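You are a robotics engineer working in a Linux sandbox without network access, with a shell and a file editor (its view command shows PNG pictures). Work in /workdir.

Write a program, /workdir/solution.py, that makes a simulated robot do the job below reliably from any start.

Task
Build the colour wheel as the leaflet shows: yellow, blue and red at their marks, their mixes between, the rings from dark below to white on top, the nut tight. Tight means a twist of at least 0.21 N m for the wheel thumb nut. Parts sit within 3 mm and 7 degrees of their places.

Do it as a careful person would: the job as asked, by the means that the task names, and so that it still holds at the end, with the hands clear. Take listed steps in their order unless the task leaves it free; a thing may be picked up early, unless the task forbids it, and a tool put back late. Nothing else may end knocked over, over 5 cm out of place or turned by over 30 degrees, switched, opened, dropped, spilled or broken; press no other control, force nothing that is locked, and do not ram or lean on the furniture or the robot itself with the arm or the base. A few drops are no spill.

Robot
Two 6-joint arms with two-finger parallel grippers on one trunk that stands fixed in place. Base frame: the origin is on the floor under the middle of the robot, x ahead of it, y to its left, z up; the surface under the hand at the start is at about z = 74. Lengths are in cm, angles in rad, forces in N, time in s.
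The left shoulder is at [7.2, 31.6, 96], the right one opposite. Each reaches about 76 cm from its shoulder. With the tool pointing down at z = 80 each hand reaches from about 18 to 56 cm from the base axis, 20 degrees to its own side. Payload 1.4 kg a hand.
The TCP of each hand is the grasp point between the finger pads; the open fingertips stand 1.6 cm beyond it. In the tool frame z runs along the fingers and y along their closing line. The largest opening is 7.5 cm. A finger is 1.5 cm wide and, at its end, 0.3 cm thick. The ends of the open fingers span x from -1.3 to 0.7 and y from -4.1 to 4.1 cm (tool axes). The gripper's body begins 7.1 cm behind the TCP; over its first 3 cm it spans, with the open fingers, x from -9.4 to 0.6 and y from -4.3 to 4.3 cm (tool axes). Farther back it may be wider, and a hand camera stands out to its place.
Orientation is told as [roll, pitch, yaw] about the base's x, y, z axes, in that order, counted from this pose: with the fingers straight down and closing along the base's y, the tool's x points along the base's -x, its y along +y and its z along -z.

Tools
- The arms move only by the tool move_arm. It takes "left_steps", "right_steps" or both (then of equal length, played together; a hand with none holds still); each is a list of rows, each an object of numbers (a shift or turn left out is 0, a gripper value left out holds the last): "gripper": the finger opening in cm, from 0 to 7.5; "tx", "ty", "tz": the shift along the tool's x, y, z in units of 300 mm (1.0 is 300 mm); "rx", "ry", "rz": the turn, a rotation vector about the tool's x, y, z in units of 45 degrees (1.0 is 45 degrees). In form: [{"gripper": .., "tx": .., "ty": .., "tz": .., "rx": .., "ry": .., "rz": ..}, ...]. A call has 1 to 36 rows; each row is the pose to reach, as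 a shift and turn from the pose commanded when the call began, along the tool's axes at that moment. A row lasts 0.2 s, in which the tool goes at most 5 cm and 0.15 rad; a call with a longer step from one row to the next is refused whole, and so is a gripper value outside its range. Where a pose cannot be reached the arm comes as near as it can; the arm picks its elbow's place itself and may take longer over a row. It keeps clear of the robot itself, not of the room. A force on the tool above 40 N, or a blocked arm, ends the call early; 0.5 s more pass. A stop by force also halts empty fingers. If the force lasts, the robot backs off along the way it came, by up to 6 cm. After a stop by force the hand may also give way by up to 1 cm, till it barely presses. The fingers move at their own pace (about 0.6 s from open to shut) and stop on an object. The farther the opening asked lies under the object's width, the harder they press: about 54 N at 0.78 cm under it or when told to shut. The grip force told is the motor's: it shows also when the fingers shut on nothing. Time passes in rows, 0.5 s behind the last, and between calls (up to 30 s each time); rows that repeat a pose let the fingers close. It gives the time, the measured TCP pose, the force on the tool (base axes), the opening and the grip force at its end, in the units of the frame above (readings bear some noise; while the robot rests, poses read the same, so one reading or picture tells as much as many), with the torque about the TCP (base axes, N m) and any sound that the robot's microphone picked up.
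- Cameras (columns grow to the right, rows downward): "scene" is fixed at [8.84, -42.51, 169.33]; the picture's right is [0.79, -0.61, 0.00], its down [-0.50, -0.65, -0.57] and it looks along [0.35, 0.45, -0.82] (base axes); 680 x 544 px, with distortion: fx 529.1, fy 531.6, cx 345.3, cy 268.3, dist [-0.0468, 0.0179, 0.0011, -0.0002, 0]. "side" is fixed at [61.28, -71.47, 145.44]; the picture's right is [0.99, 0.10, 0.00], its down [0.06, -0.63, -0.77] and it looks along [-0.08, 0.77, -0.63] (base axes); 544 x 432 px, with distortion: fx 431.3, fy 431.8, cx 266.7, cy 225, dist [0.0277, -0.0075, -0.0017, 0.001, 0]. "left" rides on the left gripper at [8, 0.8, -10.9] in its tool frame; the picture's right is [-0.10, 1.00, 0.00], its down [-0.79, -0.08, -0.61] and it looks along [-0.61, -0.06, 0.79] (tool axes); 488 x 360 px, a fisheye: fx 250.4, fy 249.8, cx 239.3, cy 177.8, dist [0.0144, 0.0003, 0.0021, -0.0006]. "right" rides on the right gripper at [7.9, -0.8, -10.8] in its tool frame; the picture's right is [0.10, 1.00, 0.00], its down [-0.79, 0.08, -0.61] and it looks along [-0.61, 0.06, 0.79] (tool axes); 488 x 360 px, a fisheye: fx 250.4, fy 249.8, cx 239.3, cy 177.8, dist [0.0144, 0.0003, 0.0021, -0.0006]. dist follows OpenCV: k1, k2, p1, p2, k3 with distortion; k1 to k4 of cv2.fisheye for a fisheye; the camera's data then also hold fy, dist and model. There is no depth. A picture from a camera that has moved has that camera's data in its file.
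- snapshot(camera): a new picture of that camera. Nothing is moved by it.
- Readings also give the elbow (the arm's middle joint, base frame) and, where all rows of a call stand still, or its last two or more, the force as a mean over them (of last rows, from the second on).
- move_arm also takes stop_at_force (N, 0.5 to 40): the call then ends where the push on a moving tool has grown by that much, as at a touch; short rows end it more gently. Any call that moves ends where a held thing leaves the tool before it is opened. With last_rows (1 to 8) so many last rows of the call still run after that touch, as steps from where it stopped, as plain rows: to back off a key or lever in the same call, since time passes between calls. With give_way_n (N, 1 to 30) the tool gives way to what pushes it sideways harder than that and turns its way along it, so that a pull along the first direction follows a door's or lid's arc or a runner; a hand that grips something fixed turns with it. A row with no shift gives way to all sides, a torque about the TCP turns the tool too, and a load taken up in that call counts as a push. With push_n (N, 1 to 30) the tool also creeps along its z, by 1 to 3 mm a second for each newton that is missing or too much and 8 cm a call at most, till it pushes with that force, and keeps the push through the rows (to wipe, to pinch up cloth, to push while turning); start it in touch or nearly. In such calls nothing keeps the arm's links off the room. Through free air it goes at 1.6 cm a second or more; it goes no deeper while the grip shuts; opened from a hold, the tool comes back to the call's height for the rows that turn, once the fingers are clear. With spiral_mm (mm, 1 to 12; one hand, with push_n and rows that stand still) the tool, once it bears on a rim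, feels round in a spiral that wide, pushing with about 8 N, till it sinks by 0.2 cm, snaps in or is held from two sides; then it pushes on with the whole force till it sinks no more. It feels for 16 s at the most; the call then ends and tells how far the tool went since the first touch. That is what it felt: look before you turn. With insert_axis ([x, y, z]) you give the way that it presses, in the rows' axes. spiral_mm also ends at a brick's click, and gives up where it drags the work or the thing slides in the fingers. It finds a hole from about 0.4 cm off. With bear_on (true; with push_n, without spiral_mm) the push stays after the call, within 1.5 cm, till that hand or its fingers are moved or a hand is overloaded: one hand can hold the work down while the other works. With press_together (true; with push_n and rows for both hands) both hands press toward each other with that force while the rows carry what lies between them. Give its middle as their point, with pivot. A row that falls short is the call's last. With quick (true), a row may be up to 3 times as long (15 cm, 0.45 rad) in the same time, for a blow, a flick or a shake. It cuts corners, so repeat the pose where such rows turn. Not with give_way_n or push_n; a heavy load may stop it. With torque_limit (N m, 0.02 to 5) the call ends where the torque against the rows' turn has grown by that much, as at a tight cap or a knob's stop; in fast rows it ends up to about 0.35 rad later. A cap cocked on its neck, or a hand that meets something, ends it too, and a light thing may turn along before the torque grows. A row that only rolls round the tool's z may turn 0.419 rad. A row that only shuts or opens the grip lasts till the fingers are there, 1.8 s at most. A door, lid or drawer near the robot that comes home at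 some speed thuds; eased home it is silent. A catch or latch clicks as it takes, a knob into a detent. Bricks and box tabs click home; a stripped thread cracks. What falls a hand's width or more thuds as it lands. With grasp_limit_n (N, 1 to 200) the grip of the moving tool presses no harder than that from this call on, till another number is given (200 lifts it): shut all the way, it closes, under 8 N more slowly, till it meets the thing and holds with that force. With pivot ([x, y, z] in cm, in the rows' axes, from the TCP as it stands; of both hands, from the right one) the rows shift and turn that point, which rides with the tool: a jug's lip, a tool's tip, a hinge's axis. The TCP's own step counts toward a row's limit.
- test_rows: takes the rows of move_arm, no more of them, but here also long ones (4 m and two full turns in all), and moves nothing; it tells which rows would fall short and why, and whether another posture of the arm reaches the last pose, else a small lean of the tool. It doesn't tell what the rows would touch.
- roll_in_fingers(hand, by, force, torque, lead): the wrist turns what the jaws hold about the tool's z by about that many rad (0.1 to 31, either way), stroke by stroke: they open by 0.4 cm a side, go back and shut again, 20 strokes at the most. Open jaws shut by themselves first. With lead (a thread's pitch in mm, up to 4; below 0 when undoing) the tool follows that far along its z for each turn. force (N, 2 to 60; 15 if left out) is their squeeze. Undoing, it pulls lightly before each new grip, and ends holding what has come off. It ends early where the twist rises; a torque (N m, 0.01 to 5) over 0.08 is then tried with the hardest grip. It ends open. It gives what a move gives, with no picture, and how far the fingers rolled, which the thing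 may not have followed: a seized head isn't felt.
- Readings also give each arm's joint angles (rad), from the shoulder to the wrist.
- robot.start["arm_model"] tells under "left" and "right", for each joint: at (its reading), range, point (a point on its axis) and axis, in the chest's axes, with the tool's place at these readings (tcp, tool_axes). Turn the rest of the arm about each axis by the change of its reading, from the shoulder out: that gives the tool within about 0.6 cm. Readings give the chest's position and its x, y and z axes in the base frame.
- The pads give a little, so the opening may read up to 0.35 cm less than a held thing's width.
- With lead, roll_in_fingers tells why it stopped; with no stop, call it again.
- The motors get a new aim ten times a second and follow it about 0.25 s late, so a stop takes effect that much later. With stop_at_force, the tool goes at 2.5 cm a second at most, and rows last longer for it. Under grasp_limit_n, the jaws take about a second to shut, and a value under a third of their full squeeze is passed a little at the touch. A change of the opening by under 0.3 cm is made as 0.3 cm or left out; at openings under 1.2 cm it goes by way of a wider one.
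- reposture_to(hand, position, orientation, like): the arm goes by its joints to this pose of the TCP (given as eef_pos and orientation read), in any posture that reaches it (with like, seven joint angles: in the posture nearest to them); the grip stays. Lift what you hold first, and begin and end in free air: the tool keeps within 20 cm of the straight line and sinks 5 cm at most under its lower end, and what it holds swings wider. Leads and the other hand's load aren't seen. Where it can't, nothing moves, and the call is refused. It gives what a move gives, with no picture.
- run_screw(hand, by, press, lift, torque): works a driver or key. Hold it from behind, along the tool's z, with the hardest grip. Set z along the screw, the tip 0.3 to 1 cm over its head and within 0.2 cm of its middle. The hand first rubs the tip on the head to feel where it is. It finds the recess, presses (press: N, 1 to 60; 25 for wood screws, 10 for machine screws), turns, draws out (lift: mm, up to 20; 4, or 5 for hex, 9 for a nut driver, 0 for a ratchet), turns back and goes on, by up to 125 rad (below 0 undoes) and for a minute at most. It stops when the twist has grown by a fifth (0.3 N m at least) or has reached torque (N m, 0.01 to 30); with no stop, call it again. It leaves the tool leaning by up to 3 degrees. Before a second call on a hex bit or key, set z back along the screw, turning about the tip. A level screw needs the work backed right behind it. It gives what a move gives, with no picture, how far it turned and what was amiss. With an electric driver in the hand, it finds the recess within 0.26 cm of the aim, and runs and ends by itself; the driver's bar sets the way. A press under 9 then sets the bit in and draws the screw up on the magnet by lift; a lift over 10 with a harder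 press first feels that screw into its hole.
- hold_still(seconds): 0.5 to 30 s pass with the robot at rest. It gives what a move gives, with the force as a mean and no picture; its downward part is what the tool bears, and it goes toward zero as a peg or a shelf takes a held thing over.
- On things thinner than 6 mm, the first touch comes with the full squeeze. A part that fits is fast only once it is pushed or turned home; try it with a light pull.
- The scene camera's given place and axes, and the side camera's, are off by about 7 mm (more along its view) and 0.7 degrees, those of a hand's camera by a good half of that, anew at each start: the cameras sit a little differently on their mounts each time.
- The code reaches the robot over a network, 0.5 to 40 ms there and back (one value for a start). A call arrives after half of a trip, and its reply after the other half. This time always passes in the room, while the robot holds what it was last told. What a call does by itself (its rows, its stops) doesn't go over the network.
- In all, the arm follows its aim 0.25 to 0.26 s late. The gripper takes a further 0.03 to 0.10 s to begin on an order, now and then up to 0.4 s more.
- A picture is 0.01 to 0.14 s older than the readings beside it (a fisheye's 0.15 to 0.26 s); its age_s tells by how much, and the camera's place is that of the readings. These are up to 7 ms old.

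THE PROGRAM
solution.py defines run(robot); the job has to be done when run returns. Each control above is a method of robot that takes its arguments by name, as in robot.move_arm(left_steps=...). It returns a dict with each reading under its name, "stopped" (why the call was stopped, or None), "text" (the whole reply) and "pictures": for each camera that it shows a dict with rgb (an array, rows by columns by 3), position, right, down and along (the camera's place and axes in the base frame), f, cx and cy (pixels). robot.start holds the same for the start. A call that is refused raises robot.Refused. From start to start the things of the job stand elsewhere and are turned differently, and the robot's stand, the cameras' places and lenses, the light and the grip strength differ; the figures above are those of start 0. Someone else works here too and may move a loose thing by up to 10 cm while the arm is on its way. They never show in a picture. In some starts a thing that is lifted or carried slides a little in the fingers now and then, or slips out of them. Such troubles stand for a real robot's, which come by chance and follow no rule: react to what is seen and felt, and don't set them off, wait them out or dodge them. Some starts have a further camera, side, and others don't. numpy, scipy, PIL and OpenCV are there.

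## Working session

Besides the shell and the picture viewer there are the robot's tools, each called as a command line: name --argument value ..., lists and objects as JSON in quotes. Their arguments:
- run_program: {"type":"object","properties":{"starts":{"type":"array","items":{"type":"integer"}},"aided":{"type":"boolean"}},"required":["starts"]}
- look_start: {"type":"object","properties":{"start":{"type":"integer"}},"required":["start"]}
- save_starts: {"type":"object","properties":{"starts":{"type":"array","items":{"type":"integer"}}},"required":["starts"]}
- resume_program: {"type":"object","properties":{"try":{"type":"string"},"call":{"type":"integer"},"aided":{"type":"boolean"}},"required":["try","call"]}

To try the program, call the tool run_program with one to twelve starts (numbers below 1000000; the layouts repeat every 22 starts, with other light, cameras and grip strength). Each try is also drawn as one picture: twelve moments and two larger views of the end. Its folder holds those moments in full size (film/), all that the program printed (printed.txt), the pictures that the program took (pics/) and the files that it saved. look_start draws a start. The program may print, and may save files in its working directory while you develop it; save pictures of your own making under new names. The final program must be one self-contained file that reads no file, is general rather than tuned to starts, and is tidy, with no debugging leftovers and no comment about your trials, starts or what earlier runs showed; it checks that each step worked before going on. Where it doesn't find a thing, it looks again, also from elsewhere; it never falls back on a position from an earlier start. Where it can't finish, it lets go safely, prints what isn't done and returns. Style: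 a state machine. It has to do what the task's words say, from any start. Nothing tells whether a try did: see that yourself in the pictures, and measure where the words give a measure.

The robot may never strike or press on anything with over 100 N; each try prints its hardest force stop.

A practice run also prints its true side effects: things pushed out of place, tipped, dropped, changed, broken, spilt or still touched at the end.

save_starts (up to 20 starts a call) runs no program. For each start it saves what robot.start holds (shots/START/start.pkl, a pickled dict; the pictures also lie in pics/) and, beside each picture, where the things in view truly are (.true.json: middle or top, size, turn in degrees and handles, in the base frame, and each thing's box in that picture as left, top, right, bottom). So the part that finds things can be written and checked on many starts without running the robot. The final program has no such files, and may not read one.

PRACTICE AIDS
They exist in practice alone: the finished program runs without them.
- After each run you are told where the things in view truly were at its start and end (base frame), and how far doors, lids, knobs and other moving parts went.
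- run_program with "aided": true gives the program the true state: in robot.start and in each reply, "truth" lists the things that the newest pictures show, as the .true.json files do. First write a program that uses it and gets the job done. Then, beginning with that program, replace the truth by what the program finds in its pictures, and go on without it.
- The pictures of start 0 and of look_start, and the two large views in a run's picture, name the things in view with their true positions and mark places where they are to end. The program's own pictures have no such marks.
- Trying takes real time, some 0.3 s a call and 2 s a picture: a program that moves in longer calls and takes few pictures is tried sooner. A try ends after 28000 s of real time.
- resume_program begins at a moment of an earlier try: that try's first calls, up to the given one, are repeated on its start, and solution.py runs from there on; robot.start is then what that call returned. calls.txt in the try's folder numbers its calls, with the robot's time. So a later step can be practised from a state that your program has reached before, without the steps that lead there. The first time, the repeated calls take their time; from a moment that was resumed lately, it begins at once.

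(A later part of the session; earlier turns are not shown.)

```bash
cd /workdir; wc -l src/*.py dev/shim.py; cat mk.sh; cat src/p1_geom.py src/p2_shapes.py
```

```text
  216 src/p1_geom.py
  306 src/p2_shapes.py
  156 src/p3_find.py
  198 src/p4_arm.py
  266 src/p5_plan.py
  342 src/p6_job.py
  118 dev/shim.py
 1602 total
#!/bin/bash
# mk.sh [config file]: builds solution.py with the dev shim
cd /workdir; python - "$@" <<'P'
import sys,glob
s=''.join(open(f).read() for f in sorted(glob.glob('src/p[0-9]*.py')))
if sys.argv[1:]!=['final']: s+=open('dev/shim.py').read().replace('#CONFIG#',open(sys.argv[1]).read() if sys.argv[1:] else '')
compile(s,'s','exec');open('solution.py','w').write(s)
P
"""Builds the colour wheel: twelve blocks on their pegs, five rings on the post, the nut tight.

Lengths are in cm and angles in rad. Poses are 4 x 4 matrices in the robot's base frame.
"""
import math
from collections import namedtuple

import cv2
import numpy as np
from scipy.optimize import least_squares, linear_sum_assignment
from scipy.spatial import ConvexHull
from scipy.spatial.transform import Rotation

cv2.setNumThreads(1)

# ---------------------------------------------------------------------------- geometry

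DEG = math.pi / 180
EX, EY, UP = np.eye(3)
inv = np.linalg.inv
norm = np.linalg.norm


def unit(v):
    return np.asarray(v, float) / (norm(v, axis=-1, keepdims=True) + 1e-12)


def wrap(angle):
    return (angle + math.pi) % (2 * math.pi) - math.pi


def rot(vector):
    return cv2.Rodrigues(np.asarray(vector, float))[0]


def rotvec(R):
    return Rotation.from_matrix(R).as_rotvec()


def pose(R=None, p=(0, 0, 0)):
    T = np.eye(4)
    if R is not None:
        T[:3, :3] = R
    T[:3, 3] = p
    return T


def turn(vector):
    return pose(rot(vector))


def shift(vector):
    return pose(p=vector)


def apply(T, points):
    return np.asarray(points, float) @ T[:3, :3].T + T[:3, 3]


def nudge(T, step):
    """T shifted by step[:3] and turned about its own origin by step[3:], in base axes."""
    return pose(rot(step[3:]) @ T[:3, :3], T[:3, 3] + step[:3])


def offset(T, origin):
    """The step that nudges origin to T."""
    return np.r_[T[:3, 3] - origin[:3, 3], rotvec(T[:3, :3] @ origin[:3, :3].T)]


def heading(v):
    return math.atan2(v[1], v[0])


def upright(p, yaw):
    return pose(rot(UP * yaw), p)


def level(T, z):
    """T set upright at a height."""
    return upright([T[0, 3], T[1, 3], z], heading(T[:3, 0]))


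def raised(T, height):
    return shift(UP * height) @ T


def tilt_of(T):
    return math.acos(min(1.0, abs(T[2, 2])))


# ---------------------------------------------------------------------------- arm kinematics
# Joints: azimuth, shoulder, elbow, wrist pitch, wrist swing, roll.

SHOULDER = {'left': np.array([6.0, 30.0, 96.0]), 'right': np.array([6.0, -30.0, 96.0])}
SIDE = {'left': 1, 'right': -1}
Q_MIN = np.array([-2.583, -1.536, 0.035, -1.536, 0.035, -2.059])
Q_MAX = np.array([2.583, 2.059, 3.054, 1.536, 3.107, 2.059])
UPPER_ARM, FOREARM, FOREARM_BEND = 26.4, math.hypot(24.5, 6), math.atan2(6, 24.5)
TOOL_DOWN = np.diag([-1.0, 1.0, -1.0])


def chain(hand, q):
    """The tool's pose, and a point and the direction of each joint's axis."""
    base = rot(UP * q[0])
    fore = base @ rot(EY * (q[1] + q[2] - math.pi / 2))
    wrist = base @ rot(EY * (q[1] + q[2] + q[3] - math.pi))
    swung = wrist @ rot(EX * (math.pi / 2 - q[4]))
    palm = swung @ rot(UP * -q[5])
    p1 = SHOULDER[hand] + 2 * base[:, 0]
    p2 = p1 + base @ [UPPER_ARM * math.sin(q[1]), 0, UPPER_ARM * math.cos(q[1])]
    p3 = p2 + fore @ [24.5, 0, 6]
    p4 = p3 - 7.4 * wrist[:, 2]
    points = np.array([SHOULDER[hand], p1, p2, p3, p4, p4])
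    axes = np.array([UP, base[:, 1], base[:, 1], base[:, 1], -wrist[:, 0], -swung[:, 2]])
    return pose(palm @ TOOL_DOWN, p4 + palm @ [-4.4, 0, -16.63]), points, axes


def forward(hand, q):
    return chain(hand, q)[0]


def jacobian(hand, q):
    T, points, axes = chain(hand, q)
    return np.c_[np.cross(axes, T[:3, 3] - points), axes].T


def inverse(hand, T):
    """Joint angles for a pose, and by how much the arm could still stretch."""
    wrist = apply(T, [-4.4, 0, -16.63]) - SHOULDER[hand]
    azimuth = heading(wrist)
    palm = rot(UP * -azimuth) @ T[:3, :3] @ TOOL_DOWN
    pitch, swing = math.atan2(palm[0, 2], palm[2, 2]), math.asin(max(-1.0, min(1.0, palm[1, 2])))
    roll = -heading(rot(EX * swing) @ rot(EY * -pitch) @ palm[:, 0])
    x = math.hypot(wrist[0], wrist[1]) + 7.4 * math.sin(pitch) - 2
    z = wrist[2] + 7.4 * math.cos(pitch)
    span = math.hypot(x, z)
    cosine = (span ** 2 - UPPER_ARM ** 2 - FOREARM ** 2) / (2 * UPPER_ARM * FOREARM)
    bend = math.acos(max(-1.0, min(1.0, cosine)))
    shoulder = math.atan2(x, z) - math.atan2(FOREARM * math.sin(bend), UPPER_ARM + FOREARM * math.cos(bend))
    elbow = bend + FOREARM_BEND
    q = np.array([azimuth, shoulder, elbow, pitch + math.pi - shoulder - elbow, swing + math.pi / 2, roll])
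    return q, UPPER_ARM + FOREARM - span


def tool_axes(azimuth, lean, roll=0.0):
    """Fingers down, leaning outward along the azimuth, then rolled."""
    return rot(UP * azimuth) @ rot(EY * -lean) @ rot(UP * roll) @ TOOL_DOWN


# ---------------------------------------------------------------------------- pictures

GAMMA = 2.2


def sample(image, uv):
    """Bilinear lookup of an array of pixel positions."""
    flat = uv.reshape(-1, 2).astype(np.float32)
    grid = np.r_[flat, np.zeros((-len(flat) % 512, 2), np.float32)].reshape(-1, 512, 2)
    values = cv2.remap(image, grid, None, cv2.INTER_LINEAR, borderMode=cv2.BORDER_REPLICATE)
    return values.reshape((-1,) + image.shape[2:])[:len(flat)].reshape(uv.shape[:-1] + image.shape[2:])


class View:
    """A picture with its lens, its camera's pose and a mask of what shows nothing of the scene."""

    def __init__(self, picture):
        self.rgb = np.asarray(picture['rgb'])
        u, _, vt = np.linalg.svd(np.array([picture['right'], picture['down'], picture['along']], float).T)
        self.T = pose(u @ vt, picture['position'])
        self.focal = np.array([picture['f'], picture.get('fy', picture['f'])])
        self.centre = np.array([picture['cx'], picture['cy']])
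        self.dist = np.r_[picture.get('dist', []), np.zeros(5)]
        self.fisheye = picture.get('model') == 'fisheye'
        self.blind = np.ones(self.rgb.shape[:2], np.float32)
        self.blind[3:-3, 3:-3] = 0
        if self.fisheye:
            y, x = np.indices(self.blind.shape)
            self.blind[np.hypot(x - self.centre[0], y - self.centre[1]) > 1.03 * self.focal[0]] = 1
        self.balance(np.array([205.0, 197.0, 180.0]))

    def balance(self, white):
        """Scales the colours so that the wheel's white face reads (1, 1, 1)."""
        image = (self.rgb / white).astype(np.float32)
        self.light = cv2.GaussianBlur(image ** GAMMA, (0, 0), 0.6)
        self.hsv = cv2.cvtColor(cv2.GaussianBlur(image, (0, 0), 0.85), cv2.COLOR_RGB2HSV)

    @property
    def eye(self):
        return self.T[:3, 3]

    def lens(self, X):
        """Pixels of points given in the camera's axes."""
        k = self.dist
        if self.fisheye:
            radius = np.hypot(X[..., 0], X[..., 1]) + 1e-9
            angle = np.arctan2(radius, X[..., 2])
            a2 = np.minimum(angle ** 2, 2.0)
            gain = angle * (1 + a2 * (k[0] + a2 * (k[1] + a2 * (k[2] + a2 * k[3])))) / radius
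            return X[..., :2] * gain[..., None] * self.focal + self.centre
        depth = np.maximum(X[..., 2], 1.0)
        x, y = X[..., 0] / depth, X[..., 1] / depth
        r2 = np.minimum(x * x + y * y, 1.5)
        gain = 1 + r2 * (k[0] + r2 * (k[1] + r2 * k[4]))
        return np.stack([x * gain + 2 * k[2] * x * y + k[3] * (r2 + 2 * x * x),
                         y * gain + k[2] * (r2 + 2 * y * y) + 2 * k[3] * x * y], -1) * self.focal + self.centre

    def project(self, points):
        return self.lens((np.asarray(points, float) - self.eye) @ self.T[:3, :3])

    def cover(self, points, grow):
        """Marks the convex outline of these points as blind."""
        mask = np.zeros(self.blind.shape, np.uint8)
        outline = cv2.convexHull(self.project(points).round().astype(np.int32))
        cv2.fillConvexPoly(mask, outline, 1)
        cv2.polylines(mask, [outline], True, 1, 2 * grow + 1)
        self.blind[mask > 0] = 1


# ---------------------------------------------------------------------------- shapes

# Colours against the wheel's white: hue and its tolerance (degrees), ranges of saturation and of value.
COLOURS = {
    'yellow': (53, 7, 0.50, 1.1, 0.2, 2.0), 'lime': (74, 12, 0.40, 1.1, 0.14, 2.0),
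    'green': (133, 25, 0.33, 1.1, 0.08, 2.0), 'teal': (184, 18, 0.30, 1.1, 0.10, 2.0),
    'blue': (221, 10, 0.35, 1.1, 0.10, 2.0), 'indigo': (242, 11, 0.25, 1.1, 0.08, 2.0),
    'violet': (275, 17, 0.30, 1.1, 0.08, 2.0), 'magenta': (327, 15, 0.35, 1.1, 0.12, 2.0),
    'red': (357.5, 7.5, 0.42, 1.1, 0.12, 2.0), 'vermilion': (11.5, 7, 0.50, 1.1, 0.16, 2.0),
    'orange': (26, 7, 0.56, 1.1, 0.25, 2.0), 'amber': (41, 7, 0.56, 1.1, 0.25, 2.0),
    'black': (0, 999, -0.2, 0.36, 0.01, 0.45), 'umber': (23, 10, 0.24, 0.72, 0.08, 0.70),
    'ochre': (36, 8, 0.47, 0.95, 0.22, 2.0), 'sand': (39, 10, 0.20, 0.60, 0.25, 2.0),
    'white': (0, 999, -0.2, 0.25, 0.30, 2.0), 'nut': (46, 16, 0.16, 1.1, 0.12, 2.0),
    'peg': (30, 20, 0.22, 1.1, 0.15, 2.0), 'board': (0, 999, -0.2, 0.17, 0.30, 2.0),
}


def likeness(hsv, colour):
    """How well pixels match a colour, from 0 to 1."""
    hue, tolerance, pale, strong, dark, bright = colour
    off = ((hsv[..., 0] - hue + 180) % 360 - 180) / tolerance
    saturation = np.minimum(hsv[..., 1] - pale, strong - hsv[..., 1]) / 0.12
    value = np.minimum(hsv[..., 2] / dark - 1, 1 - hsv[..., 2] / bright) / 0.25
    return np.clip(saturation + 0.5, 0, 1) * np.clip(value + 0.5, 0, 1) / (1 + off ** 4)


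# What an edge looks like: the border of a colour, the same but also a fold within it,
# darker on its left, lighter on its left, a thin printed line.
BORDER, FOLD, DARK, LIGHT, LINE = range(5)
EDGE = np.dtype([('point', float, 3), ('along', float, 3), ('left', float, 3), ('right', float, 3),
                 ('kind', int), ('colour', float, 6)])


def edge(a, b, count, kind, left=UP, right=-UP, colour='white'):
    """Samples along an edge, with the normals of the faces to its left and right."""
    a, b = np.asarray(a, float), np.asarray(b, float)
    samples = np.zeros(count, EDGE)
    share = (np.arange(count) + 1) / (count + 1) if count > 1 else np.array([0.3])
    samples['point'], samples['along'] = a + share[:, None] * (b - a), unit(b - a)
    samples['left'], samples['right'], samples['kind'], samples['colour'] = left, right, kind, COLOURS[colour]
    return samples


def loop(corners, z, spacing, kind, up=1, colour='white'):
    """Samples round an outline drawn anticlockwise on a face that looks up or down."""
    corners = np.c_[corners, np.full(len(corners), z)][::up]
    return np.concatenate([edge(a, b, max(1, round(norm(b - a) / spacing)), kind, UP * up, -UP * up, colour)
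                           for a, b in zip(corners, np.roll(corners, -1, 0))])


def circle(radius, count):
    angles = np.arange(count) * 2 * math.pi / count
    return np.c_[np.cos(angles), np.sin(angles)] * radius * (1 + (math.pi / count) ** 2 / 2.4)


def oblong(x, half_x, half_y):
    return np.array([[x - half_x, -half_y], [x + half_x, -half_y], [x + half_x, half_y], [x - half_x, half_y]])


def extrude(outline, low, high):
    return np.array([[x, y, z] for z in (low, high) for x, y in outline])


def planes(points):
    equations = ConvexHull(points).equations
    return equations[np.unique(equations.round(4), axis=0, return_index=True)[1]]


class Shape:
    """Edge samples, and the convex solids that can hide them."""

    def __init__(self, edges, solids=()):
        self.edges, self.solids = np.concatenate(edges), list(solids)

    def moved(self, T):
        edges = self.edges.copy()
        edges['point'] = apply(T, edges['point'])
        for field in ('along', 'left', 'right'):
            edges[field] = edges[field] @ T[:3, :3].T
        return Shape([edges], [solid @ inv(T) for solid in self.solids])

    def __add__(self, other):
        return Shape([self.edges, other.edges], self.solids + other.solids)

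    def hidden(self, eye):
        rays, hidden = self.edges['point'] - eye, np.zeros(len(self.edges), bool)
        for solid in self.solids:
            rate = rays @ solid[:, :3].T + 1e-9
            crossing = -(solid[:, :3] @ eye + solid[:, 3] + 0.02) / rate
            hidden |= np.where(rate < 0, crossing, 0).max(1) < np.where(rate > 0, crossing, 1).min(1).clip(None, 1)
        return hidden

    def seen(self, eye):
        """The samples in sight, each running with the face that shows on its left."""
        edges = self.edges[~self.hidden(eye)]
        sight = unit(eye - edges['point'])
        left, right = (sight * edges['left']).sum(1), (sight * edges['right']).sum(1)
        folded = (left > 0) & (right > 0)
        edges['along'][left <= 0] *= -1
        edges['kind'][(edges['kind'] == FOLD) & ~folded] = BORDER
        flat = (edges['left'] * edges['right']).sum(1) < -0.99
        return edges[np.where(flat, left > 0.1, np.where(folded, (edges['kind'] == FOLD) &
                                                         (np.minimum(left, right) > 0.12), (left > 0) | (right > 0)))]


def prism(outline, low, high, spacing, colour, kind=FOLD, top=True):
    edges, corners = [], np.c_[outline, np.zeros(len(outline))]
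    normals = unit(np.cross(np.roll(corners, -1, 0) - corners, UP))
    for i, (a, b) in enumerate(zip(corners, np.roll(corners, -1, 0))):
        count = max(1, round(norm(b - a) / spacing))
        if top:
            edges.append(edge(a + UP * high, b + UP * high, count, kind, UP, normals[i], colour))
        edges.append(edge(b + UP * low, a + UP * low, count, kind, -UP, normals[i], colour))
        edges.append(edge(a + UP * low, a + UP * high, max(2, round((high - low) / spacing)),
                          kind if len(outline) == 4 else BORDER, normals[i - 1], normals[i], colour))
    return Shape(edges, [planes(extrude(outline, low, high))])


TABLE_Z, BOARD_Z, DISC_Z = 74.0, 75.2, 76.9
BOARD_HALF = np.array([16.0, 43.2])
DISC_RADIUS, INNER_RADIUS, PEG_RADIUS, PEG_HEIGHT, POST_HEIGHT = 13.0, 6.23, 8.25, 1.35, 9.5
HUES = ['yellow', 'lime', 'green', 'teal', 'blue', 'indigo',
        'violet', 'magenta', 'red', 'vermilion', 'orange', 'amber']
RINGS = ['black', 'umber', 'ochre', 'sand', 'white']
LEAFLET_ORDER = ['red', 'blue', 'yellow', 'orange', 'violet', 'green',
                 'indigo', 'teal', 'lime', 'amber', 'vermilion', 'magenta'] + RINGS + ['nut']
WEDGE = math.tan(15 * DEG)


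class Part:
    """A block, a ring or the nut: its shape about its middle, its seat on the wheel, and where it is."""

    def __init__(self, name):
        self.name, self.colour, self.round = name, COLOURS[name], name not in HUES
        if self.round:
            self.width, self.height = (3.16, 1.4) if name == 'nut' else (4.4, 1.6)
            outline, hole = circle(self.width / 2, 24), circle(0.45 if name == 'nut' else 0.55, 12)
            self.seat = shift(UP * (1.6 * (RINGS + ['nut']).index(name) + self.height / 2))
        else:
            index = HUES.index(name)
            self.width, self.height = (5.3, 3.9, 4.6, 3.9)[index % 4], 1.8
            half, inner = self.width / 2, INNER_RADIUS * WEDGE - 0.092
            outer = inner + self.width * WEDGE
            outline = np.array([[-half, -inner], [half, -outer], [half, outer], [-half, inner]])
            hole = oblong(2.0 - half, 0.86, 0.46)
            self.seat = turn(UP * -30 * DEG * index) @ shift([INNER_RADIUS + half, 0, 0.9])
        top = self.height / 2
        self.corners = extrude(outline, -top, top)
        self.body = prism(outline, -top + 0.3 * (name == 'nut'), top, 0.5, name)    # the nut stands on a collar
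        self.shape = self.body + Shape([loop(hole, top, 0.3, DARK), loop(hole, -top, 0.3, DARK, -1)])
        self.T = None
        self.fitted = False


def wheel_shape():
    """The bare base about the middle of its face, the yellow mark along x."""
    post = planes(extrude(circle(0.45, 8), 0, POST_HEIGHT))
    shape = Shape([loop(circle(DISC_RADIUS, 120), 0, 1, LIGHT)], [post])
    for index, name in enumerate(HUES):
        near, far = INNER_RADIUS, INNER_RADIUS + Part(name).width
        edges = [edge([near, -near * WEDGE, 0], [near, near * WEDGE, 0], 5, LINE),
                 edge([far, -far * WEDGE, 0], [far, far * WEDGE, 0], 9, LINE),
                 edge([near, near * WEDGE, 0], [near + 3.9, (near + 3.9) * WEDGE, 0], 5, LINE)]
        if index % 4 == 0:
            edges.append(loop([[11.7, -1.8], [12.7, -1.55], [12.7, 1.55], [11.7, 1.8]], 0, 0.5, BORDER, colour=name))
        peg = prism(oblong(PEG_RADIUS, 0.8, 0.4), 0, 1.2, 0.5, 'peg', BORDER, top=False)
        shape += (Shape(edges) + peg).moved(turn(UP * -30 * DEG * index))
    return shape


# One finger in tool axes, y counted outward from the pad: its outline as the hand camera sees it, and its bulk.
FINGER = np.array([[-3.98, 0.11, -2.55], [-0.42, 0, 1.62], [0.87, 0.07, 1.62], [0.86, 0.66, -1.47], [0.9, 2.09, -5.03]])
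FINGER_TIP = np.array([[0.87, 0, 1.62], [0.87, 0.15, 1.62], [-0.42, 0, 1.62], [-0.42, 0.15, 1.62],
                       [0.86, 0.66, -1.5], [0.86, 0, -1.5], [-3.1, 0.1, -1.5], [-3.1, 0.66, -1.5]])
FINGER_ROOT = np.r_[FINGER_TIP[4:], [[0.9, 2.2, -5], [0.9, 2.6, -7], [0.9, 0.2, -7], [-7, 0.2, -5.8], [-7, 2.6, -7]]]
PALM = np.array([[x, y, z] for x, z in ((0.95, -6.2), (0.95, -10), (-3, -13)) for y in np.linspace(-6, 6, 7)])
MOUNT_AXES = np.array([[-0.0975, -0.787, -0.6095], [0.9952, -0.077, -0.0597], [0, -0.6122, 0.7907]])


def finger_points(points, side, opening):
    return (points + [0, opening / 2, 0]) * [1, side, 1]


def finger_shape(opening):
    edges = []
    for side in (1, -1):
        corners = finger_points(FINGER, side, opening)
        for i, count in enumerate((10, 2, 6, 10)):
            a, b = corners[i:i + 2][::-side]
            edges.append(edge(a, b, count, DARK, EX, -EX))
    return Shape(edges)


def nominal_mount(hand):
    side = SIDE[hand]
    u, _, vt = np.linalg.svd(np.diag([1, side, 1]) @ MOUNT_AXES @ np.diag([side, 1, 1]))
    return pose(u @ vt, [8.02, 0.785 * side, -10.95])


# ---------------------------------------------------------------------------- fitting shapes to pictures

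Fit = namedtuple('Fit', 'T support count')
RANDOM = np.random.default_rng(0)


def outward(view, T, edges):
    """Pixels of edge samples, and the directions to their right."""
    points = apply(T, edges['point'])
    uv = view.project(points)
    along = unit(view.project(points + 0.02 * edges['along'] @ T[:3, :3].T) - uv)
    return uv, along[:, ::-1] * [-1, 1]


def find_edges(view, T, edges, reach):
    """For each sample the best matching edge within reach pixels: its place, normal and weight."""
    uv, normal = outward(view, T, edges)
    steps = np.arange(-math.ceil(reach) - 3, math.ceil(reach) + 3.1, 0.5)
    line = uv[:, None] + steps[:, None] * normal[:, None]
    aside = normal[:, None, ::-1] * [-1, 1]
    light = (sample(view.light, line - aside) + sample(view.light, line) + sample(view.light, line + aside)) / 3
    rgb = light ** (1 / GAMMA)
    like = likeness(cv2.cvtColor(rgb, cv2.COLOR_RGB2HSV), edges['colour'].T[..., None])
    grey, blind = rgb.mean(2), sample(view.blind, line) > 0

    def at(profile, k):
        return profile[:, 6 + k:len(steps) - 6 + k]

    brightness = at(grey, -2) + at(grey, 2) + 0.1
    change = at(rgb, -2) - at(rgb, 2)
    contrast = norm(at(light, -2) - at(light, 2), axis=2)
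    ridge = 3 * (np.minimum(at(grey, -5), at(grey, 5)) / 2 + (at(grey, -5) + at(grey, 5)) / 4 - at(grey, 0))
    plain = np.ptp(at(rgb, 0), axis=2) < 0.35 * at(rgb, 0).max(2)
    gate = np.choose(edges['kind'][:, None], [
        at(like, -4) * (1 - 0.6 * at(like, 4)), at(like, -4) * at(like, 4),
        change.sum(2) < 0, at(rgb, -2).min(2) > at(rgb, 2).min(2), plain])
    strength = np.where(edges['kind'][:, None] == LINE, ridge, contrast)
    peak = np.zeros(strength.shape, bool)
    peak[:, 1:-1] = (strength[:, 1:-1] >= strength[:, 2:]) & (strength[:, 1:-1] > strength[:, :-2])
    relative = np.where(edges['kind'][:, None] == LINE, ridge, norm(change, axis=2)) / brightness
    quality = np.clip(relative - 0.04, 0, 0.3) * gate * (peak & ~at(blind, -3) & ~at(blind, 3))
    rows = np.arange(len(edges))
    best = (quality * np.exp(-(at(steps[None], 0) / reach) ** 2)).argmax(1).clip(1, strength.shape[1] - 2)
    before, top, after = (strength[rows, best + k] for k in (-1, 0, 1))
    fine = np.clip((before - after) / (2 * (before - 2 * top + after) - 1e-9), -0.5, 0.5)
    distance = steps[6 + best] + fine / 2
    in_sight = ~blind[:, len(steps) // 2]
    return uv + normal * distance[:, None], normal, np.clip(quality[rows, best] / 0.1, 0, 1) * in_sight, in_sight


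def refine(view, shape, T, spread, prior=None, reaches=(4, 3, 2, 2)):
    """The pose near T that puts the shape's edges on the picture's, weighed against a prior pose."""
    prior = T if prior is None else prior
    stiffness = 1 / np.square(spread)
    for reach in reaches:
        edges = shape.seen(apply(inv(T), view.eye))
        if len(edges) < 4:
            return Fit(T, 0.0, 0)
        target, normal, weight, in_sight = find_edges(view, T, edges, reach)
        for _ in range(3):
            points = apply(T, edges['point'])
            uv = view.project(points)
            error = ((target - uv) * normal).sum(1)
            slope = np.stack([((view.project(points + 0.01 * e) - uv) * normal).sum(1) for e in np.eye(3)], 1) / 0.01
            J = np.c_[slope, np.cross(points - T[:3, 3], slope)]
            w = weight / (1 + (error / (0.35 * reach)) ** 2) ** 2
            T = nudge(T, np.linalg.solve(J.T @ (J * w[:, None]) + np.diag(stiffness),
                                         J.T @ (w * error) - stiffness * offset(T, prior)))
    agreed = weight / (1 + error ** 4)
    counted = in_sight & ((edges['kind'] != FOLD) | (agreed > 0.5))
    return Fit(T, agreed[counted].sum() / max(counted.sum(), 8), int((agreed > 0.3).sum()))


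def search(view, shape, field, T, spread, polarity, pivot=None, blur=(0.5, 0.4, 0.3, 0.2), tries=200):
    """Random search about T for a pose whose edges follow a field; polarity tells by kind which side is high."""
    edges = shape.edges[np.isin(shape.edges['kind'], list(polarity)) & ~shape.hidden(apply(inv(T), view.eye))
                        if len(shape.solids) > 1 else np.isin(shape.edges['kind'], list(polarity))]
    edges = edges[::1 + len(edges) // 160]
    pivot = T[:3, 3] if pivot is None else pivot
    sense = np.array([polarity[kind] for kind in edges['kind']])
    flat = (edges['left'] * edges['right']).sum(1) < -0.99
    layers = np.dstack([field, view.blind]).astype(np.float32)
    pixels_per_cm = view.focal[0] / norm(T[:3, 3] - view.eye)
    mean, covariance = np.zeros(6), np.diag(np.square(spread))
    for index, width in enumerate(blur):
        steps = RANDOM.multivariate_normal(mean, covariance, tries * (3 if index == 0 else 1), method='cholesky')
        steps[0] = mean
        turns = Rotation.from_rotvec(steps[:, 3:]).as_matrix()
        axes = view.T[:3, :3].T @ turns @ T[:3, :3]
        origins = (pivot + turns @ (T[:3, 3] - pivot) + steps[:, :3] - view.eye) @ view.T[:3, :3]
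        points, along, left, right = (edges[name] @ axes.transpose(0, 2, 1)
                                      for name in ('point', 'along', 'left', 'right'))
        points = points + origins[:, None]
        facing = ((points * left).sum(2) < 0) * 1.0 - ((points * right).sum(2) < 0) * ~flat
        uv = view.lens(points)
        normal = unit(view.lens(points + 0.02 * along) - uv)[..., ::-1] * [-1, 1]
        normal *= facing[..., None] * max(1.0, width * pixels_per_cm)
        inside, outside = sample(layers, uv - normal), sample(layers, uv + normal)
        clear = np.clip(1 - 2 * (inside[..., 1] + outside[..., 1]), 0, 1)
        value = np.clip((inside[..., 0] - outside[..., 0]) * sense, -1, 1) * clear + 0.3 * (1 - clear) * abs(facing)
        score = value.sum(1) / (abs(facing).sum(1) + 1) - 0.01 * np.square(steps / spread).sum(1)
        elite = steps[np.argsort(-score)[:max(14, tries // 16)]]
        mean, covariance = elite[:7].mean(0), 1.3 * np.cov(elite.T) + np.diag(np.square(spread)) / 200
    R = rot(elite[0, 3:])
    return pose(R @ T[:3, :3], pivot + R @ (T[:3, 3] - pivot) + elite[0, :3]), score.max()
```

```bash
cd /workdir; cat src/p3_find.py
```

```text
def spread(sideways, vertical, tilt, yaw):
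    return np.array([sideways, sideways, vertical, tilt * DEG, tilt * DEG, yaw * DEG])


def track_wheel(view, shape, T, doubt):
    """The wheel near T; doubt is how far off that may be, in cm."""
    best = refine(view, shape, T, spread(1, 1, 3, 3) * max(doubt, 0.5), reaches=(6, 4, 3, 2, 2))
    whiteness = np.log(view.hsv[..., 2] * (1 - view.hsv[..., 1]) + 0.05) / 0.3
    for _ in range(3 if doubt > 0.5 or best.support < 0.6 else 0):
        guess = search(view, shape, whiteness, T, spread(1, 1, 3.5, 3.5) * max(doubt, 0.4) * 0.7,
                       {LIGHT: 1, BORDER: -1, FOLD: -1}, view.eye, (0.7, 0.55, 0.4, 0.3, 0.2, 0.15), 400)[0]
        best = max(best, refine(view, shape, guess, spread(1, 1, 3, 3) * max(doubt, 0.5), T), key=lambda f: f.support)
        if best.support > 0.7:
            break
    return best


def track_part(view, part, T, doubt, starts=(np.eye(4),), rounds=(0.5, 0.4, 0.3, 0.2)):
    """The part near T, by the best of several ways of lying; doubt is the spread of T."""
    field = likeness(view.hsv, part.colour)
    if part.name in ('white', 'nut', 'sand'):
        field *= np.clip(view.hsv[..., 2], 0, 1.2) ** (3 if part.name == 'white' else 0.5) * 1.3
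    guesses = [search(view, part.shape, field, T @ start, doubt, {BORDER: 1, FOLD: 1, DARK: -1}, blur=rounds)
               for start in starts]
    guesses.sort(key=lambda guess: -guess[1])
    reach = np.clip(0.25 * view.focal[0] / norm(T[:3, 3] - view.eye), 2, 5)
    fits = []
    for guess, _ in guesses[:3]:
        prior = min((T @ start for start in starts), key=lambda P: norm(offset(guess, P)[3:]))
        fits.append(refine(view, part.shape, guess, doubt, prior, (reach, reach * 0.7, 2, 2)))
    return max(fits, key=lambda fit: fit.support)


def ways_of_lying(part):
    return [np.eye(4)] if part.round else [turn(UP * k * 60 * DEG) for k in range(6)]


class TopView:
    """A picture laid out on a level grid over the table."""
    STEP = 0.4

    def __init__(self, view, z):
        x, y = np.meshgrid(np.arange(16, 84, self.STEP), np.arange(-72, 80, self.STEP), indexing='ij')
        self.points = np.stack([x, y, np.full_like(x, z)], -1)
        uv = view.project(self.points)
        self.hsv = cv2.cvtColor(sample(view.light, uv) ** (1 / GAMMA), cv2.COLOR_RGB2HSV)
        self.clear = (sample(view.blind, uv) == 0).astype(np.float32)

    def mean(self, field, inside, size):
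        """The mean of a field over a region, given as a test of x and y, laid about every grid point."""
        steps = np.arange(-round(size / self.STEP), round(size / self.STEP) + 1) * self.STEP
        kernel = inside(*np.meshgrid(steps, steps, indexing='ij')).astype(np.float32)
        return cv2.filter2D((field * self.clear).astype(np.float32), -1, kernel / kernel.sum(),
                            borderType=cv2.BORDER_CONSTANT)

    def band(self, field, inner, outer):
        return self.mean(field, lambda x, y: (np.hypot(x, y) >= inner) & (np.hypot(x, y) <= outer), outer)

    def peaks(self, score, count, floor, apart):
        score, found = score.copy(), []
        while len(found) < count and score.max() > floor:
            found.append(self.points[np.unravel_index(score.argmax(), score.shape)])
            score[norm(self.points - found[-1], axis=2) < apart] = floor
        return found


def white_of(view, wheel):
    """The colour of the wheel's face in this picture, if enough of it shows."""
    uv = view.project(apply(wheel, np.c_[np.r_[circle(4.5, 24), circle(11.9, 36)], np.zeros(60)]))
    colours = sample(view.rgb, uv)[sample(view.blind, uv) == 0].astype(float)
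    if len(colours) < 16:
        return None
    return np.median(colours[colours.min(1) >= np.median(colours.min(1))], 0)


def find_wheel(view, shape):
    """The wheel anywhere on the table: a white disc, turned so that its three marks match."""
    top = TopView(view, DISC_Z)
    white = top.hsv[..., 2] * (1 - top.hsv[..., 1])
    fits = []
    for centre in top.peaks(top.band(white, 0, 12.5) - top.band(white, 13.5, 17), 6, 0.0, 8):
        yaws, marks = np.arange(0, 360, 2) * DEG, 0
        for name in ('yellow', 'blue', 'red'):
            angles = yaws[:, None] + (np.linspace(-6, 6, 5) - 30 * HUES.index(name)) * DEG
            spots = centre + 12.2 * np.stack([np.cos(angles), np.sin(angles), 0 * angles], -1)
            marks = marks + sample(likeness(view.hsv, COLOURS[name]), view.project(spots)).mean(1)
        guess = upright(centre, yaws[np.argmax(marks)])
        fits.append(refine(view, shape, guess, spread(1, 1, 0.8, 5), reaches=(4, 3, 3, 2, 2)))
        if fits[-1].support > 0.5:
            break
    return max(fits, key=lambda fit: fit.support, default=Fit(None, 0.0, 0))


def find_board(view):
    """The grey board under the wheel: the pose of the middle of its top."""
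    top = TopView(view, BOARD_Z)
    grey = likeness(top.hsv, COLOURS['board']) - 0.5

    def inside(x, y, margin=0.0):
        return (abs(x) < BOARD_HALF[0] + margin) & (abs(y) < BOARD_HALF[1] + margin)

    score = (top.mean(grey, lambda x, y: inside(x, y) & ~inside(x, y, -3), 44)
             - top.mean(grey, lambda x, y: inside(x, y, 3) & ~inside(x, y), 47))
    shape = Shape([loop(oblong(0, *BOARD_HALF), 0, 1.5, BORDER, colour='board')])
    fit = refine(view, shape, shift(top.peaks(score, 1, -9, 1)[0]), spread(1, 0.3, 0.3, 2), reaches=(5, 4, 3, 2))
    return fit._replace(T=level(fit.T, BOARD_Z))


def floor_under(points, board, margin=0.0):
    local = apply(inv(board), points)
    return np.where((abs(local[..., :2]) < BOARD_HALF + margin).all(-1), BOARD_Z, TABLE_Z)


def face_colour(view, part, T):
    """Hue, saturation and value of the part's upper face."""
    lift = part.height / 2 * np.sign(apply(inv(T), view.eye)[2])
    spots = np.c_[part.corners[:, :2] * 0.72, np.full(len(part.corners), lift)]
    rgb = np.median(sample(view.light, view.project(apply(T, spots))), 0) ** (1 / GAMMA)
    return cv2.cvtColor(rgb[None, None].astype(np.float32), cv2.COLOR_RGB2HSV)[0, 0]


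def candidates(view, top, part, board):
    """Fits of the part at the places where its colour stands out, each with a score."""
    like = likeness(top.hsv, part.colour)
    if part.name == 'white':
        like *= np.clip(top.hsv[..., 2], 0, 1.2) ** 3
    score = top.band(like, 0.7, part.width * 0.4) - 0.8 * top.band(like, part.width * 0.8, part.width * 0.8 + 1)
    if part.round:
        shade = np.log(top.hsv[..., 2] + 0.05)
        score += 0.7 * np.clip(top.band(shade, 0.8, 1.3) - top.band(shade, 0, 0.45), 0, 0.6) * top.band(like, 0.7, 1.5)
    found = []
    for spot in top.peaks(score, 3, max(0.2, 0.55 * score.max()), 3.5):
        z = floor_under(spot + np.c_[circle(2, 8), np.zeros(8)], board).mean() + part.height / 2
        place = view.eye + (spot - view.eye) * (z + part.height / 2 - view.eye[2]) / (spot[2] - view.eye[2])
        fit = track_part(view, part, shift([place[0], place[1], z]), spread(0.8, 0.5, 10, 22), ways_of_lying(part))
        found.append((fit.support * likeness(face_colour(view, part, fit.T), part.colour), fit.T))
    return found


def find_parts(view, parts, board, wheel):
    """Poses by name of those of the parts that the picture shows; no two get the same thing."""
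    top = TopView(view, BOARD_Z + 1.3)
    things, scores = [], {}
    for row, part in enumerate(parts):
        for score, T in candidates(view, top, part, board):
            column = next((i for i, p in enumerate(things) if norm(p - T[:3, 3]) < 3.0), len(things))
            things += [T[:3, 3]] * (column == len(things))
            if score > scores.get((row, column), (0.3,))[0]:
                scores[row, column] = score, T
    table = np.zeros((len(parts), len(things)))
    for key, (score, _) in scores.items():
        table[key] = score
    return {parts[row].name: scores[row, column] for row, column in zip(*linear_sum_assignment(-table))
            if (row, column) in scores}
```

```bash
cd /workdir; cat src/p4_arm.py
```

```text
# ---------------------------------------------------------------------------- the arms

STIFFNESS = np.array([80, 80, 80, 40, 10, 10])                  # N m/rad
FRICTION = np.array([7, 27, 18, 20, 17, 14]) / 1000             # how far a moving joint trails its aim
BACKLASH = np.array([0.2, 0.11, 0.05, 0.16, 0.2, 0.22]) * DEG
SMALLEST_STEP = np.array([2, 3, 4, 5, 6, 8]) / 1000
AIM_MIN = np.maximum(Q_MIN + 0.005, [-9, -9, 0.3, -9, -9, -9])     # the elbow is never asked to be quite straight
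# What the readings miss: joint offsets, sag under weight, the stand's pose, the tool's pose.
ERROR_MEAN = np.r_[np.array([0, 0.5, 0, -1, 0, 0, 0, 0.02, -0.03, 0.24, -0.1, 0]) * DEG,
                   0.2, 0, -0.1, 0, -0.5 * DEG, 0, 0, 0, -0.1, 0, 0, 0]
ERROR_SPREAD = np.r_[np.array([1.5, 1.5, 1.5, 3, 3, 3, 0.01, 0.04, 0.04, 0.25, 0.2, 0.01]) * DEG,
                     spread(1, 0.3, 0.3, 0.5), spread(0.06, 0.08, 0.3, 0.3)]


class Interrupted(Exception):
    """A move ended early, or can't be made."""


def true_joints(q, errors):
    fore = q[1] + q[2] - math.pi / 2
    wrist = fore + q[3] - math.pi / 2
    on_wrist = -1.3 * math.sin(wrist) * math.sin(q[4])
    on_elbow = on_wrist + 5.5 * math.cos(fore - 0.2)
    weight = [0, on_elbow + 8 * math.sin(q[1]), on_elbow, on_wrist, -math.cos(wrist) * math.cos(q[4]), 0]
    return q + errors[:6] + errors[6:12] * weight


def eased(count):
    t = np.arange(1, count + 1) / count
    return t * t * (3 - 2 * t)


class Arm:
    """One arm. Its joints are soft and stick, so each aim leads the wanted angle by the joint's friction."""

    def __init__(self, robot, hand):
        self.robot, self.hand = robot, hand
        self.mount, self.white = nominal_mount(hand), None
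        self.lead = np.array([FRICTION, FRICTION]) + BACKLASH
        self.rest = pose(tool_axes(SIDE[hand] * 50 * DEG, 8 * DEG), [23, SIDE[hand] * 51, 100])
        self.aim, self.astray = None, True
        self.set_errors(ERROR_MEAN)
        self.read(robot.start)

    def set_errors(self, errors):
        self.errors = errors
        self.stand, self.wrist = nudge(np.eye(4), errors[12:18]), nudge(np.eye(4), errors[18:])

    def read(self, reply):
        self.reply, self.opening = reply, reply[self.hand + '_opening']
        motors = np.delete(reply[self.hand + '_joint angles'], 2)
        if self.hand == 'left':
            motors = motors * [-1, 1, 1, 1, -1, -1] + [0, 0, 0, 0, math.pi, 0]
        if self.aim is None:
            self.aim = motors
        self.q = motors - BACKLASH * np.clip((self.aim - motors) / FRICTION, -1, 1)

    def pose_at(self, q):
        return self.stand @ forward(self.hand, true_joints(q, self.errors)) @ self.wrist

    @property
    def T(self):
        return self.pose_at(self.q)

    @property
    def shoulder(self):
        return apply(self.stand, SHOULDER[self.hand])

    def distance(self, place):
        return norm((place - self.shoulder)[:2])

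    def solve(self, T):
        """Joints for a pose, and the room that is left to the arm's limits, roughly in cm."""
        wanted, slack = inverse(self.hand, inv(self.stand) @ T @ inv(self.wrist))
        q = 2 * wanted - true_joints(wanted, self.errors)
        q += wanted - true_joints(q, self.errors)
        return q, min(slack - 0.25, 15 * (np.minimum(q - Q_MIN, Q_MAX - q).min() - 0.04))

    def resync(self):
        """After a stop or a row that fell short the commanded pose is unknown; this sets it to where the arm stands."""
        T = forward(self.hand, self.q)
        angles = Rotation.from_matrix(T[:3, :3] @ TOOL_DOWN).as_euler('xyz')
        try:
            reply = self.robot.reposture_to(hand=self.hand, position=T[:3, 3].tolist(), orientation=angles.tolist())
        except self.robot.Refused:
            return
        self.aim, self.astray = None if reply['stopped'] else self.q, bool(reply['stopped'])
        self.read(reply)

    def command(self, aims, opening=None, **options):
        """Sends the aims as rows, with further rows between any that lie too far apart."""
        rows, last = [], self.aim
        for aim in aims:
            step = offset(forward(self.hand, aim), forward(self.hand, last))
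            count = math.ceil(max(norm(step[:3]) / 4.6, norm(step[3:]) / 0.14, 1e-9))
            rows += [last + (aim - last) * (k + 1) / count for k in range(count)]
            last = aim
        for first in range(0, len(rows), 36):
            origin, steps = inv(forward(self.hand, self.aim)), []
            for aim in rows[first:first + 36]:
                T = origin @ forward(self.hand, aim)
                values = np.r_[T[:3, 3] / 30, rotvec(T[:3, :3]) / (45 * DEG)].tolist()
                steps.append(dict(zip(('tx', 'ty', 'tz', 'rx', 'ry', 'rz'), values)))
                if opening is not None:
                    steps[-1]['gripper'] = float(np.clip(opening, 0, 7.5))
            reply = self.robot.move_arm(**{self.hand + '_steps': steps}, **options)
            self.aim = None if reply['stopped'] else aim
            self.astray |= bool(reply['stopped']) or 'out of reach' in reply['text']
            self.read(reply)
            if reply['stopped']:
                raise Interrupted(reply['stopped'])

    def follow(self, path, opening=None, force=(0, 0, 0), twist=(0, 0, 0), rest=3, **options):
        """Takes the joints along a path, the tool pushing with a force (N) and a twist (N m) in base axes."""
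        path = np.array([self.q] + list(path))
        push, aims = np.clip(self.aim - self.q, -self.lead[1], self.lead[0]), []
        senses = np.sign(np.diff(path, axis=0).round(6)) * (np.ptp(path, axis=0) > SMALLEST_STEP)
        for last, q, sense in zip(path, path[1:], senses):
            load = jacobian(self.hand, q).T @ np.r_[np.divide(force, 100), twist] / STIFFNESS
            wanted = np.where(sense == 0, push, np.where(sense > 0, self.lead[0], -self.lead[1]))
            reversal = np.linspace(push, wanted, 1 + math.ceil(abs(wanted - push).max() / 0.035 - 0.3))[1:]
            aims += list(last + reversal + load) + [q + wanted + load]
            push = wanted
        self.command(np.clip(aims + aims[-1:] * rest, AIM_MIN, Q_MAX - 0.005), opening, **options)

    def travel(self, path, opening=None):
        """Follows a path through free air, and learns each joint's friction from how far it trails at the end."""
        if self.astray:
            self.resync()
        self.follow(path, opening)
        self.astray |= (abs(self.aim - self.q) > FRICTION + 0.035).any()
        run = path[-1] - path[max(-5, -len(path))]
        trail = (self.aim - self.q) * np.sign(run)
        for lead, driven in zip(self.lead, (run > 0.025, run < -0.025)):
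            lead += 0.25 * np.clip(trail - lead, -0.4 * FRICTION, 0.4 * FRICTION) * driven

    def leg(self, a, b):
        """An eased path from one set of joint angles to another."""
        step = offset(self.pose_at(b), self.pose_at(a))
        count = math.ceil(1.5 * max(norm(step[:3]) / 3.8, norm(step[3:]) / 0.125, abs(b - a).max() / 0.125) + 2)
        return [a + (b - a) * share for share in eased(count)]

    def slide(self, goal, pace=0.8, start=None, **options):
        """Straight to a pose, at about pace cm a row."""
        start = self.T if start is None else start
        step = offset(goal, start)
        count = math.ceil(max(norm(step[:3]) / pace, norm(step[3:]) / 0.06) + 2)
        self.follow([self.solve(nudge(start, step * share))[0] for share in eased(count)], **options)

    def senses(self, goal):
        """The way in which each joint turns as the tool comes down to a pose."""
        return np.where(self.solve(goal)[0] >= self.solve(raised(goal, 2))[0], 1, -1)

    def settle(self, goal, senses, rise=2.0):
        """Comes down to a pose from above, each joint from a given side, so that its friction and play repeat."""
        end, top = self.solve(goal)[0], self.solve(raised(goal, rise))[0]
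        down = np.maximum((end - top) * senses, 0) * senses
        swing = np.maximum(0.022 - abs(down), 0) * senses
        early = np.r_[eased(3), np.ones(4)]
        path = [end - down * (1 - share) - swing * (1 - part) for share, part in zip(eased(7), early)]
        self.follow(self.leg(self.q, end - down) + [end - down - swing] + path)

    def grip(self, opening, squeeze=200):
        self.command([self.aim] * (4 if squeeze == 200 else 8), opening, grasp_limit_n=squeeze)

    def look(self, masked=True):
        view = View(self.robot.snapshot(camera=self.hand)['pictures'][self.hand])
        if self.white is not None:
            view.balance(self.white)
        view.T = self.mount
        if masked:
            view.cover(PALM, 3)
            for side in (1, -1):
                for points in (FINGER_TIP, FINGER_ROOT):
                    view.cover(finger_points(points, side, self.opening), 2)
        view.T = self.T @ self.mount
        return view

    def find_fingers(self):
        """Learns where the hand camera really sits, from the outline of the open fingers."""
        view = self.look(masked=False)
        view.T = self.mount
        fit = refine(view, finger_shape(self.opening), np.eye(4), spread(0.3, 0.3, 1.5, 1.5), reaches=(16, 10, 6, 3, 2))
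        if fit.support > 0.75:
            self.mount = inv(fit.T) @ self.mount
        return fit.support > 0.75

    def calibrate(self, sightings):
        """Fits the arm's errors to pairs of joint angles and the pose in which the tool truly was."""
        def misfit(errors):
            self.set_errors(errors)
            misses = [offset(self.pose_at(q), T) / spread(0.12, 0.12, 0.25, 0.25) for q, T in sightings]
            return np.r_[np.ravel(misses), (errors - ERROR_MEAN) / ERROR_SPREAD]

        self.set_errors(least_squares(misfit, self.errors, x_scale=ERROR_SPREAD, loss='soft_l1', f_scale=2,
                                      max_nfev=8).x)
```

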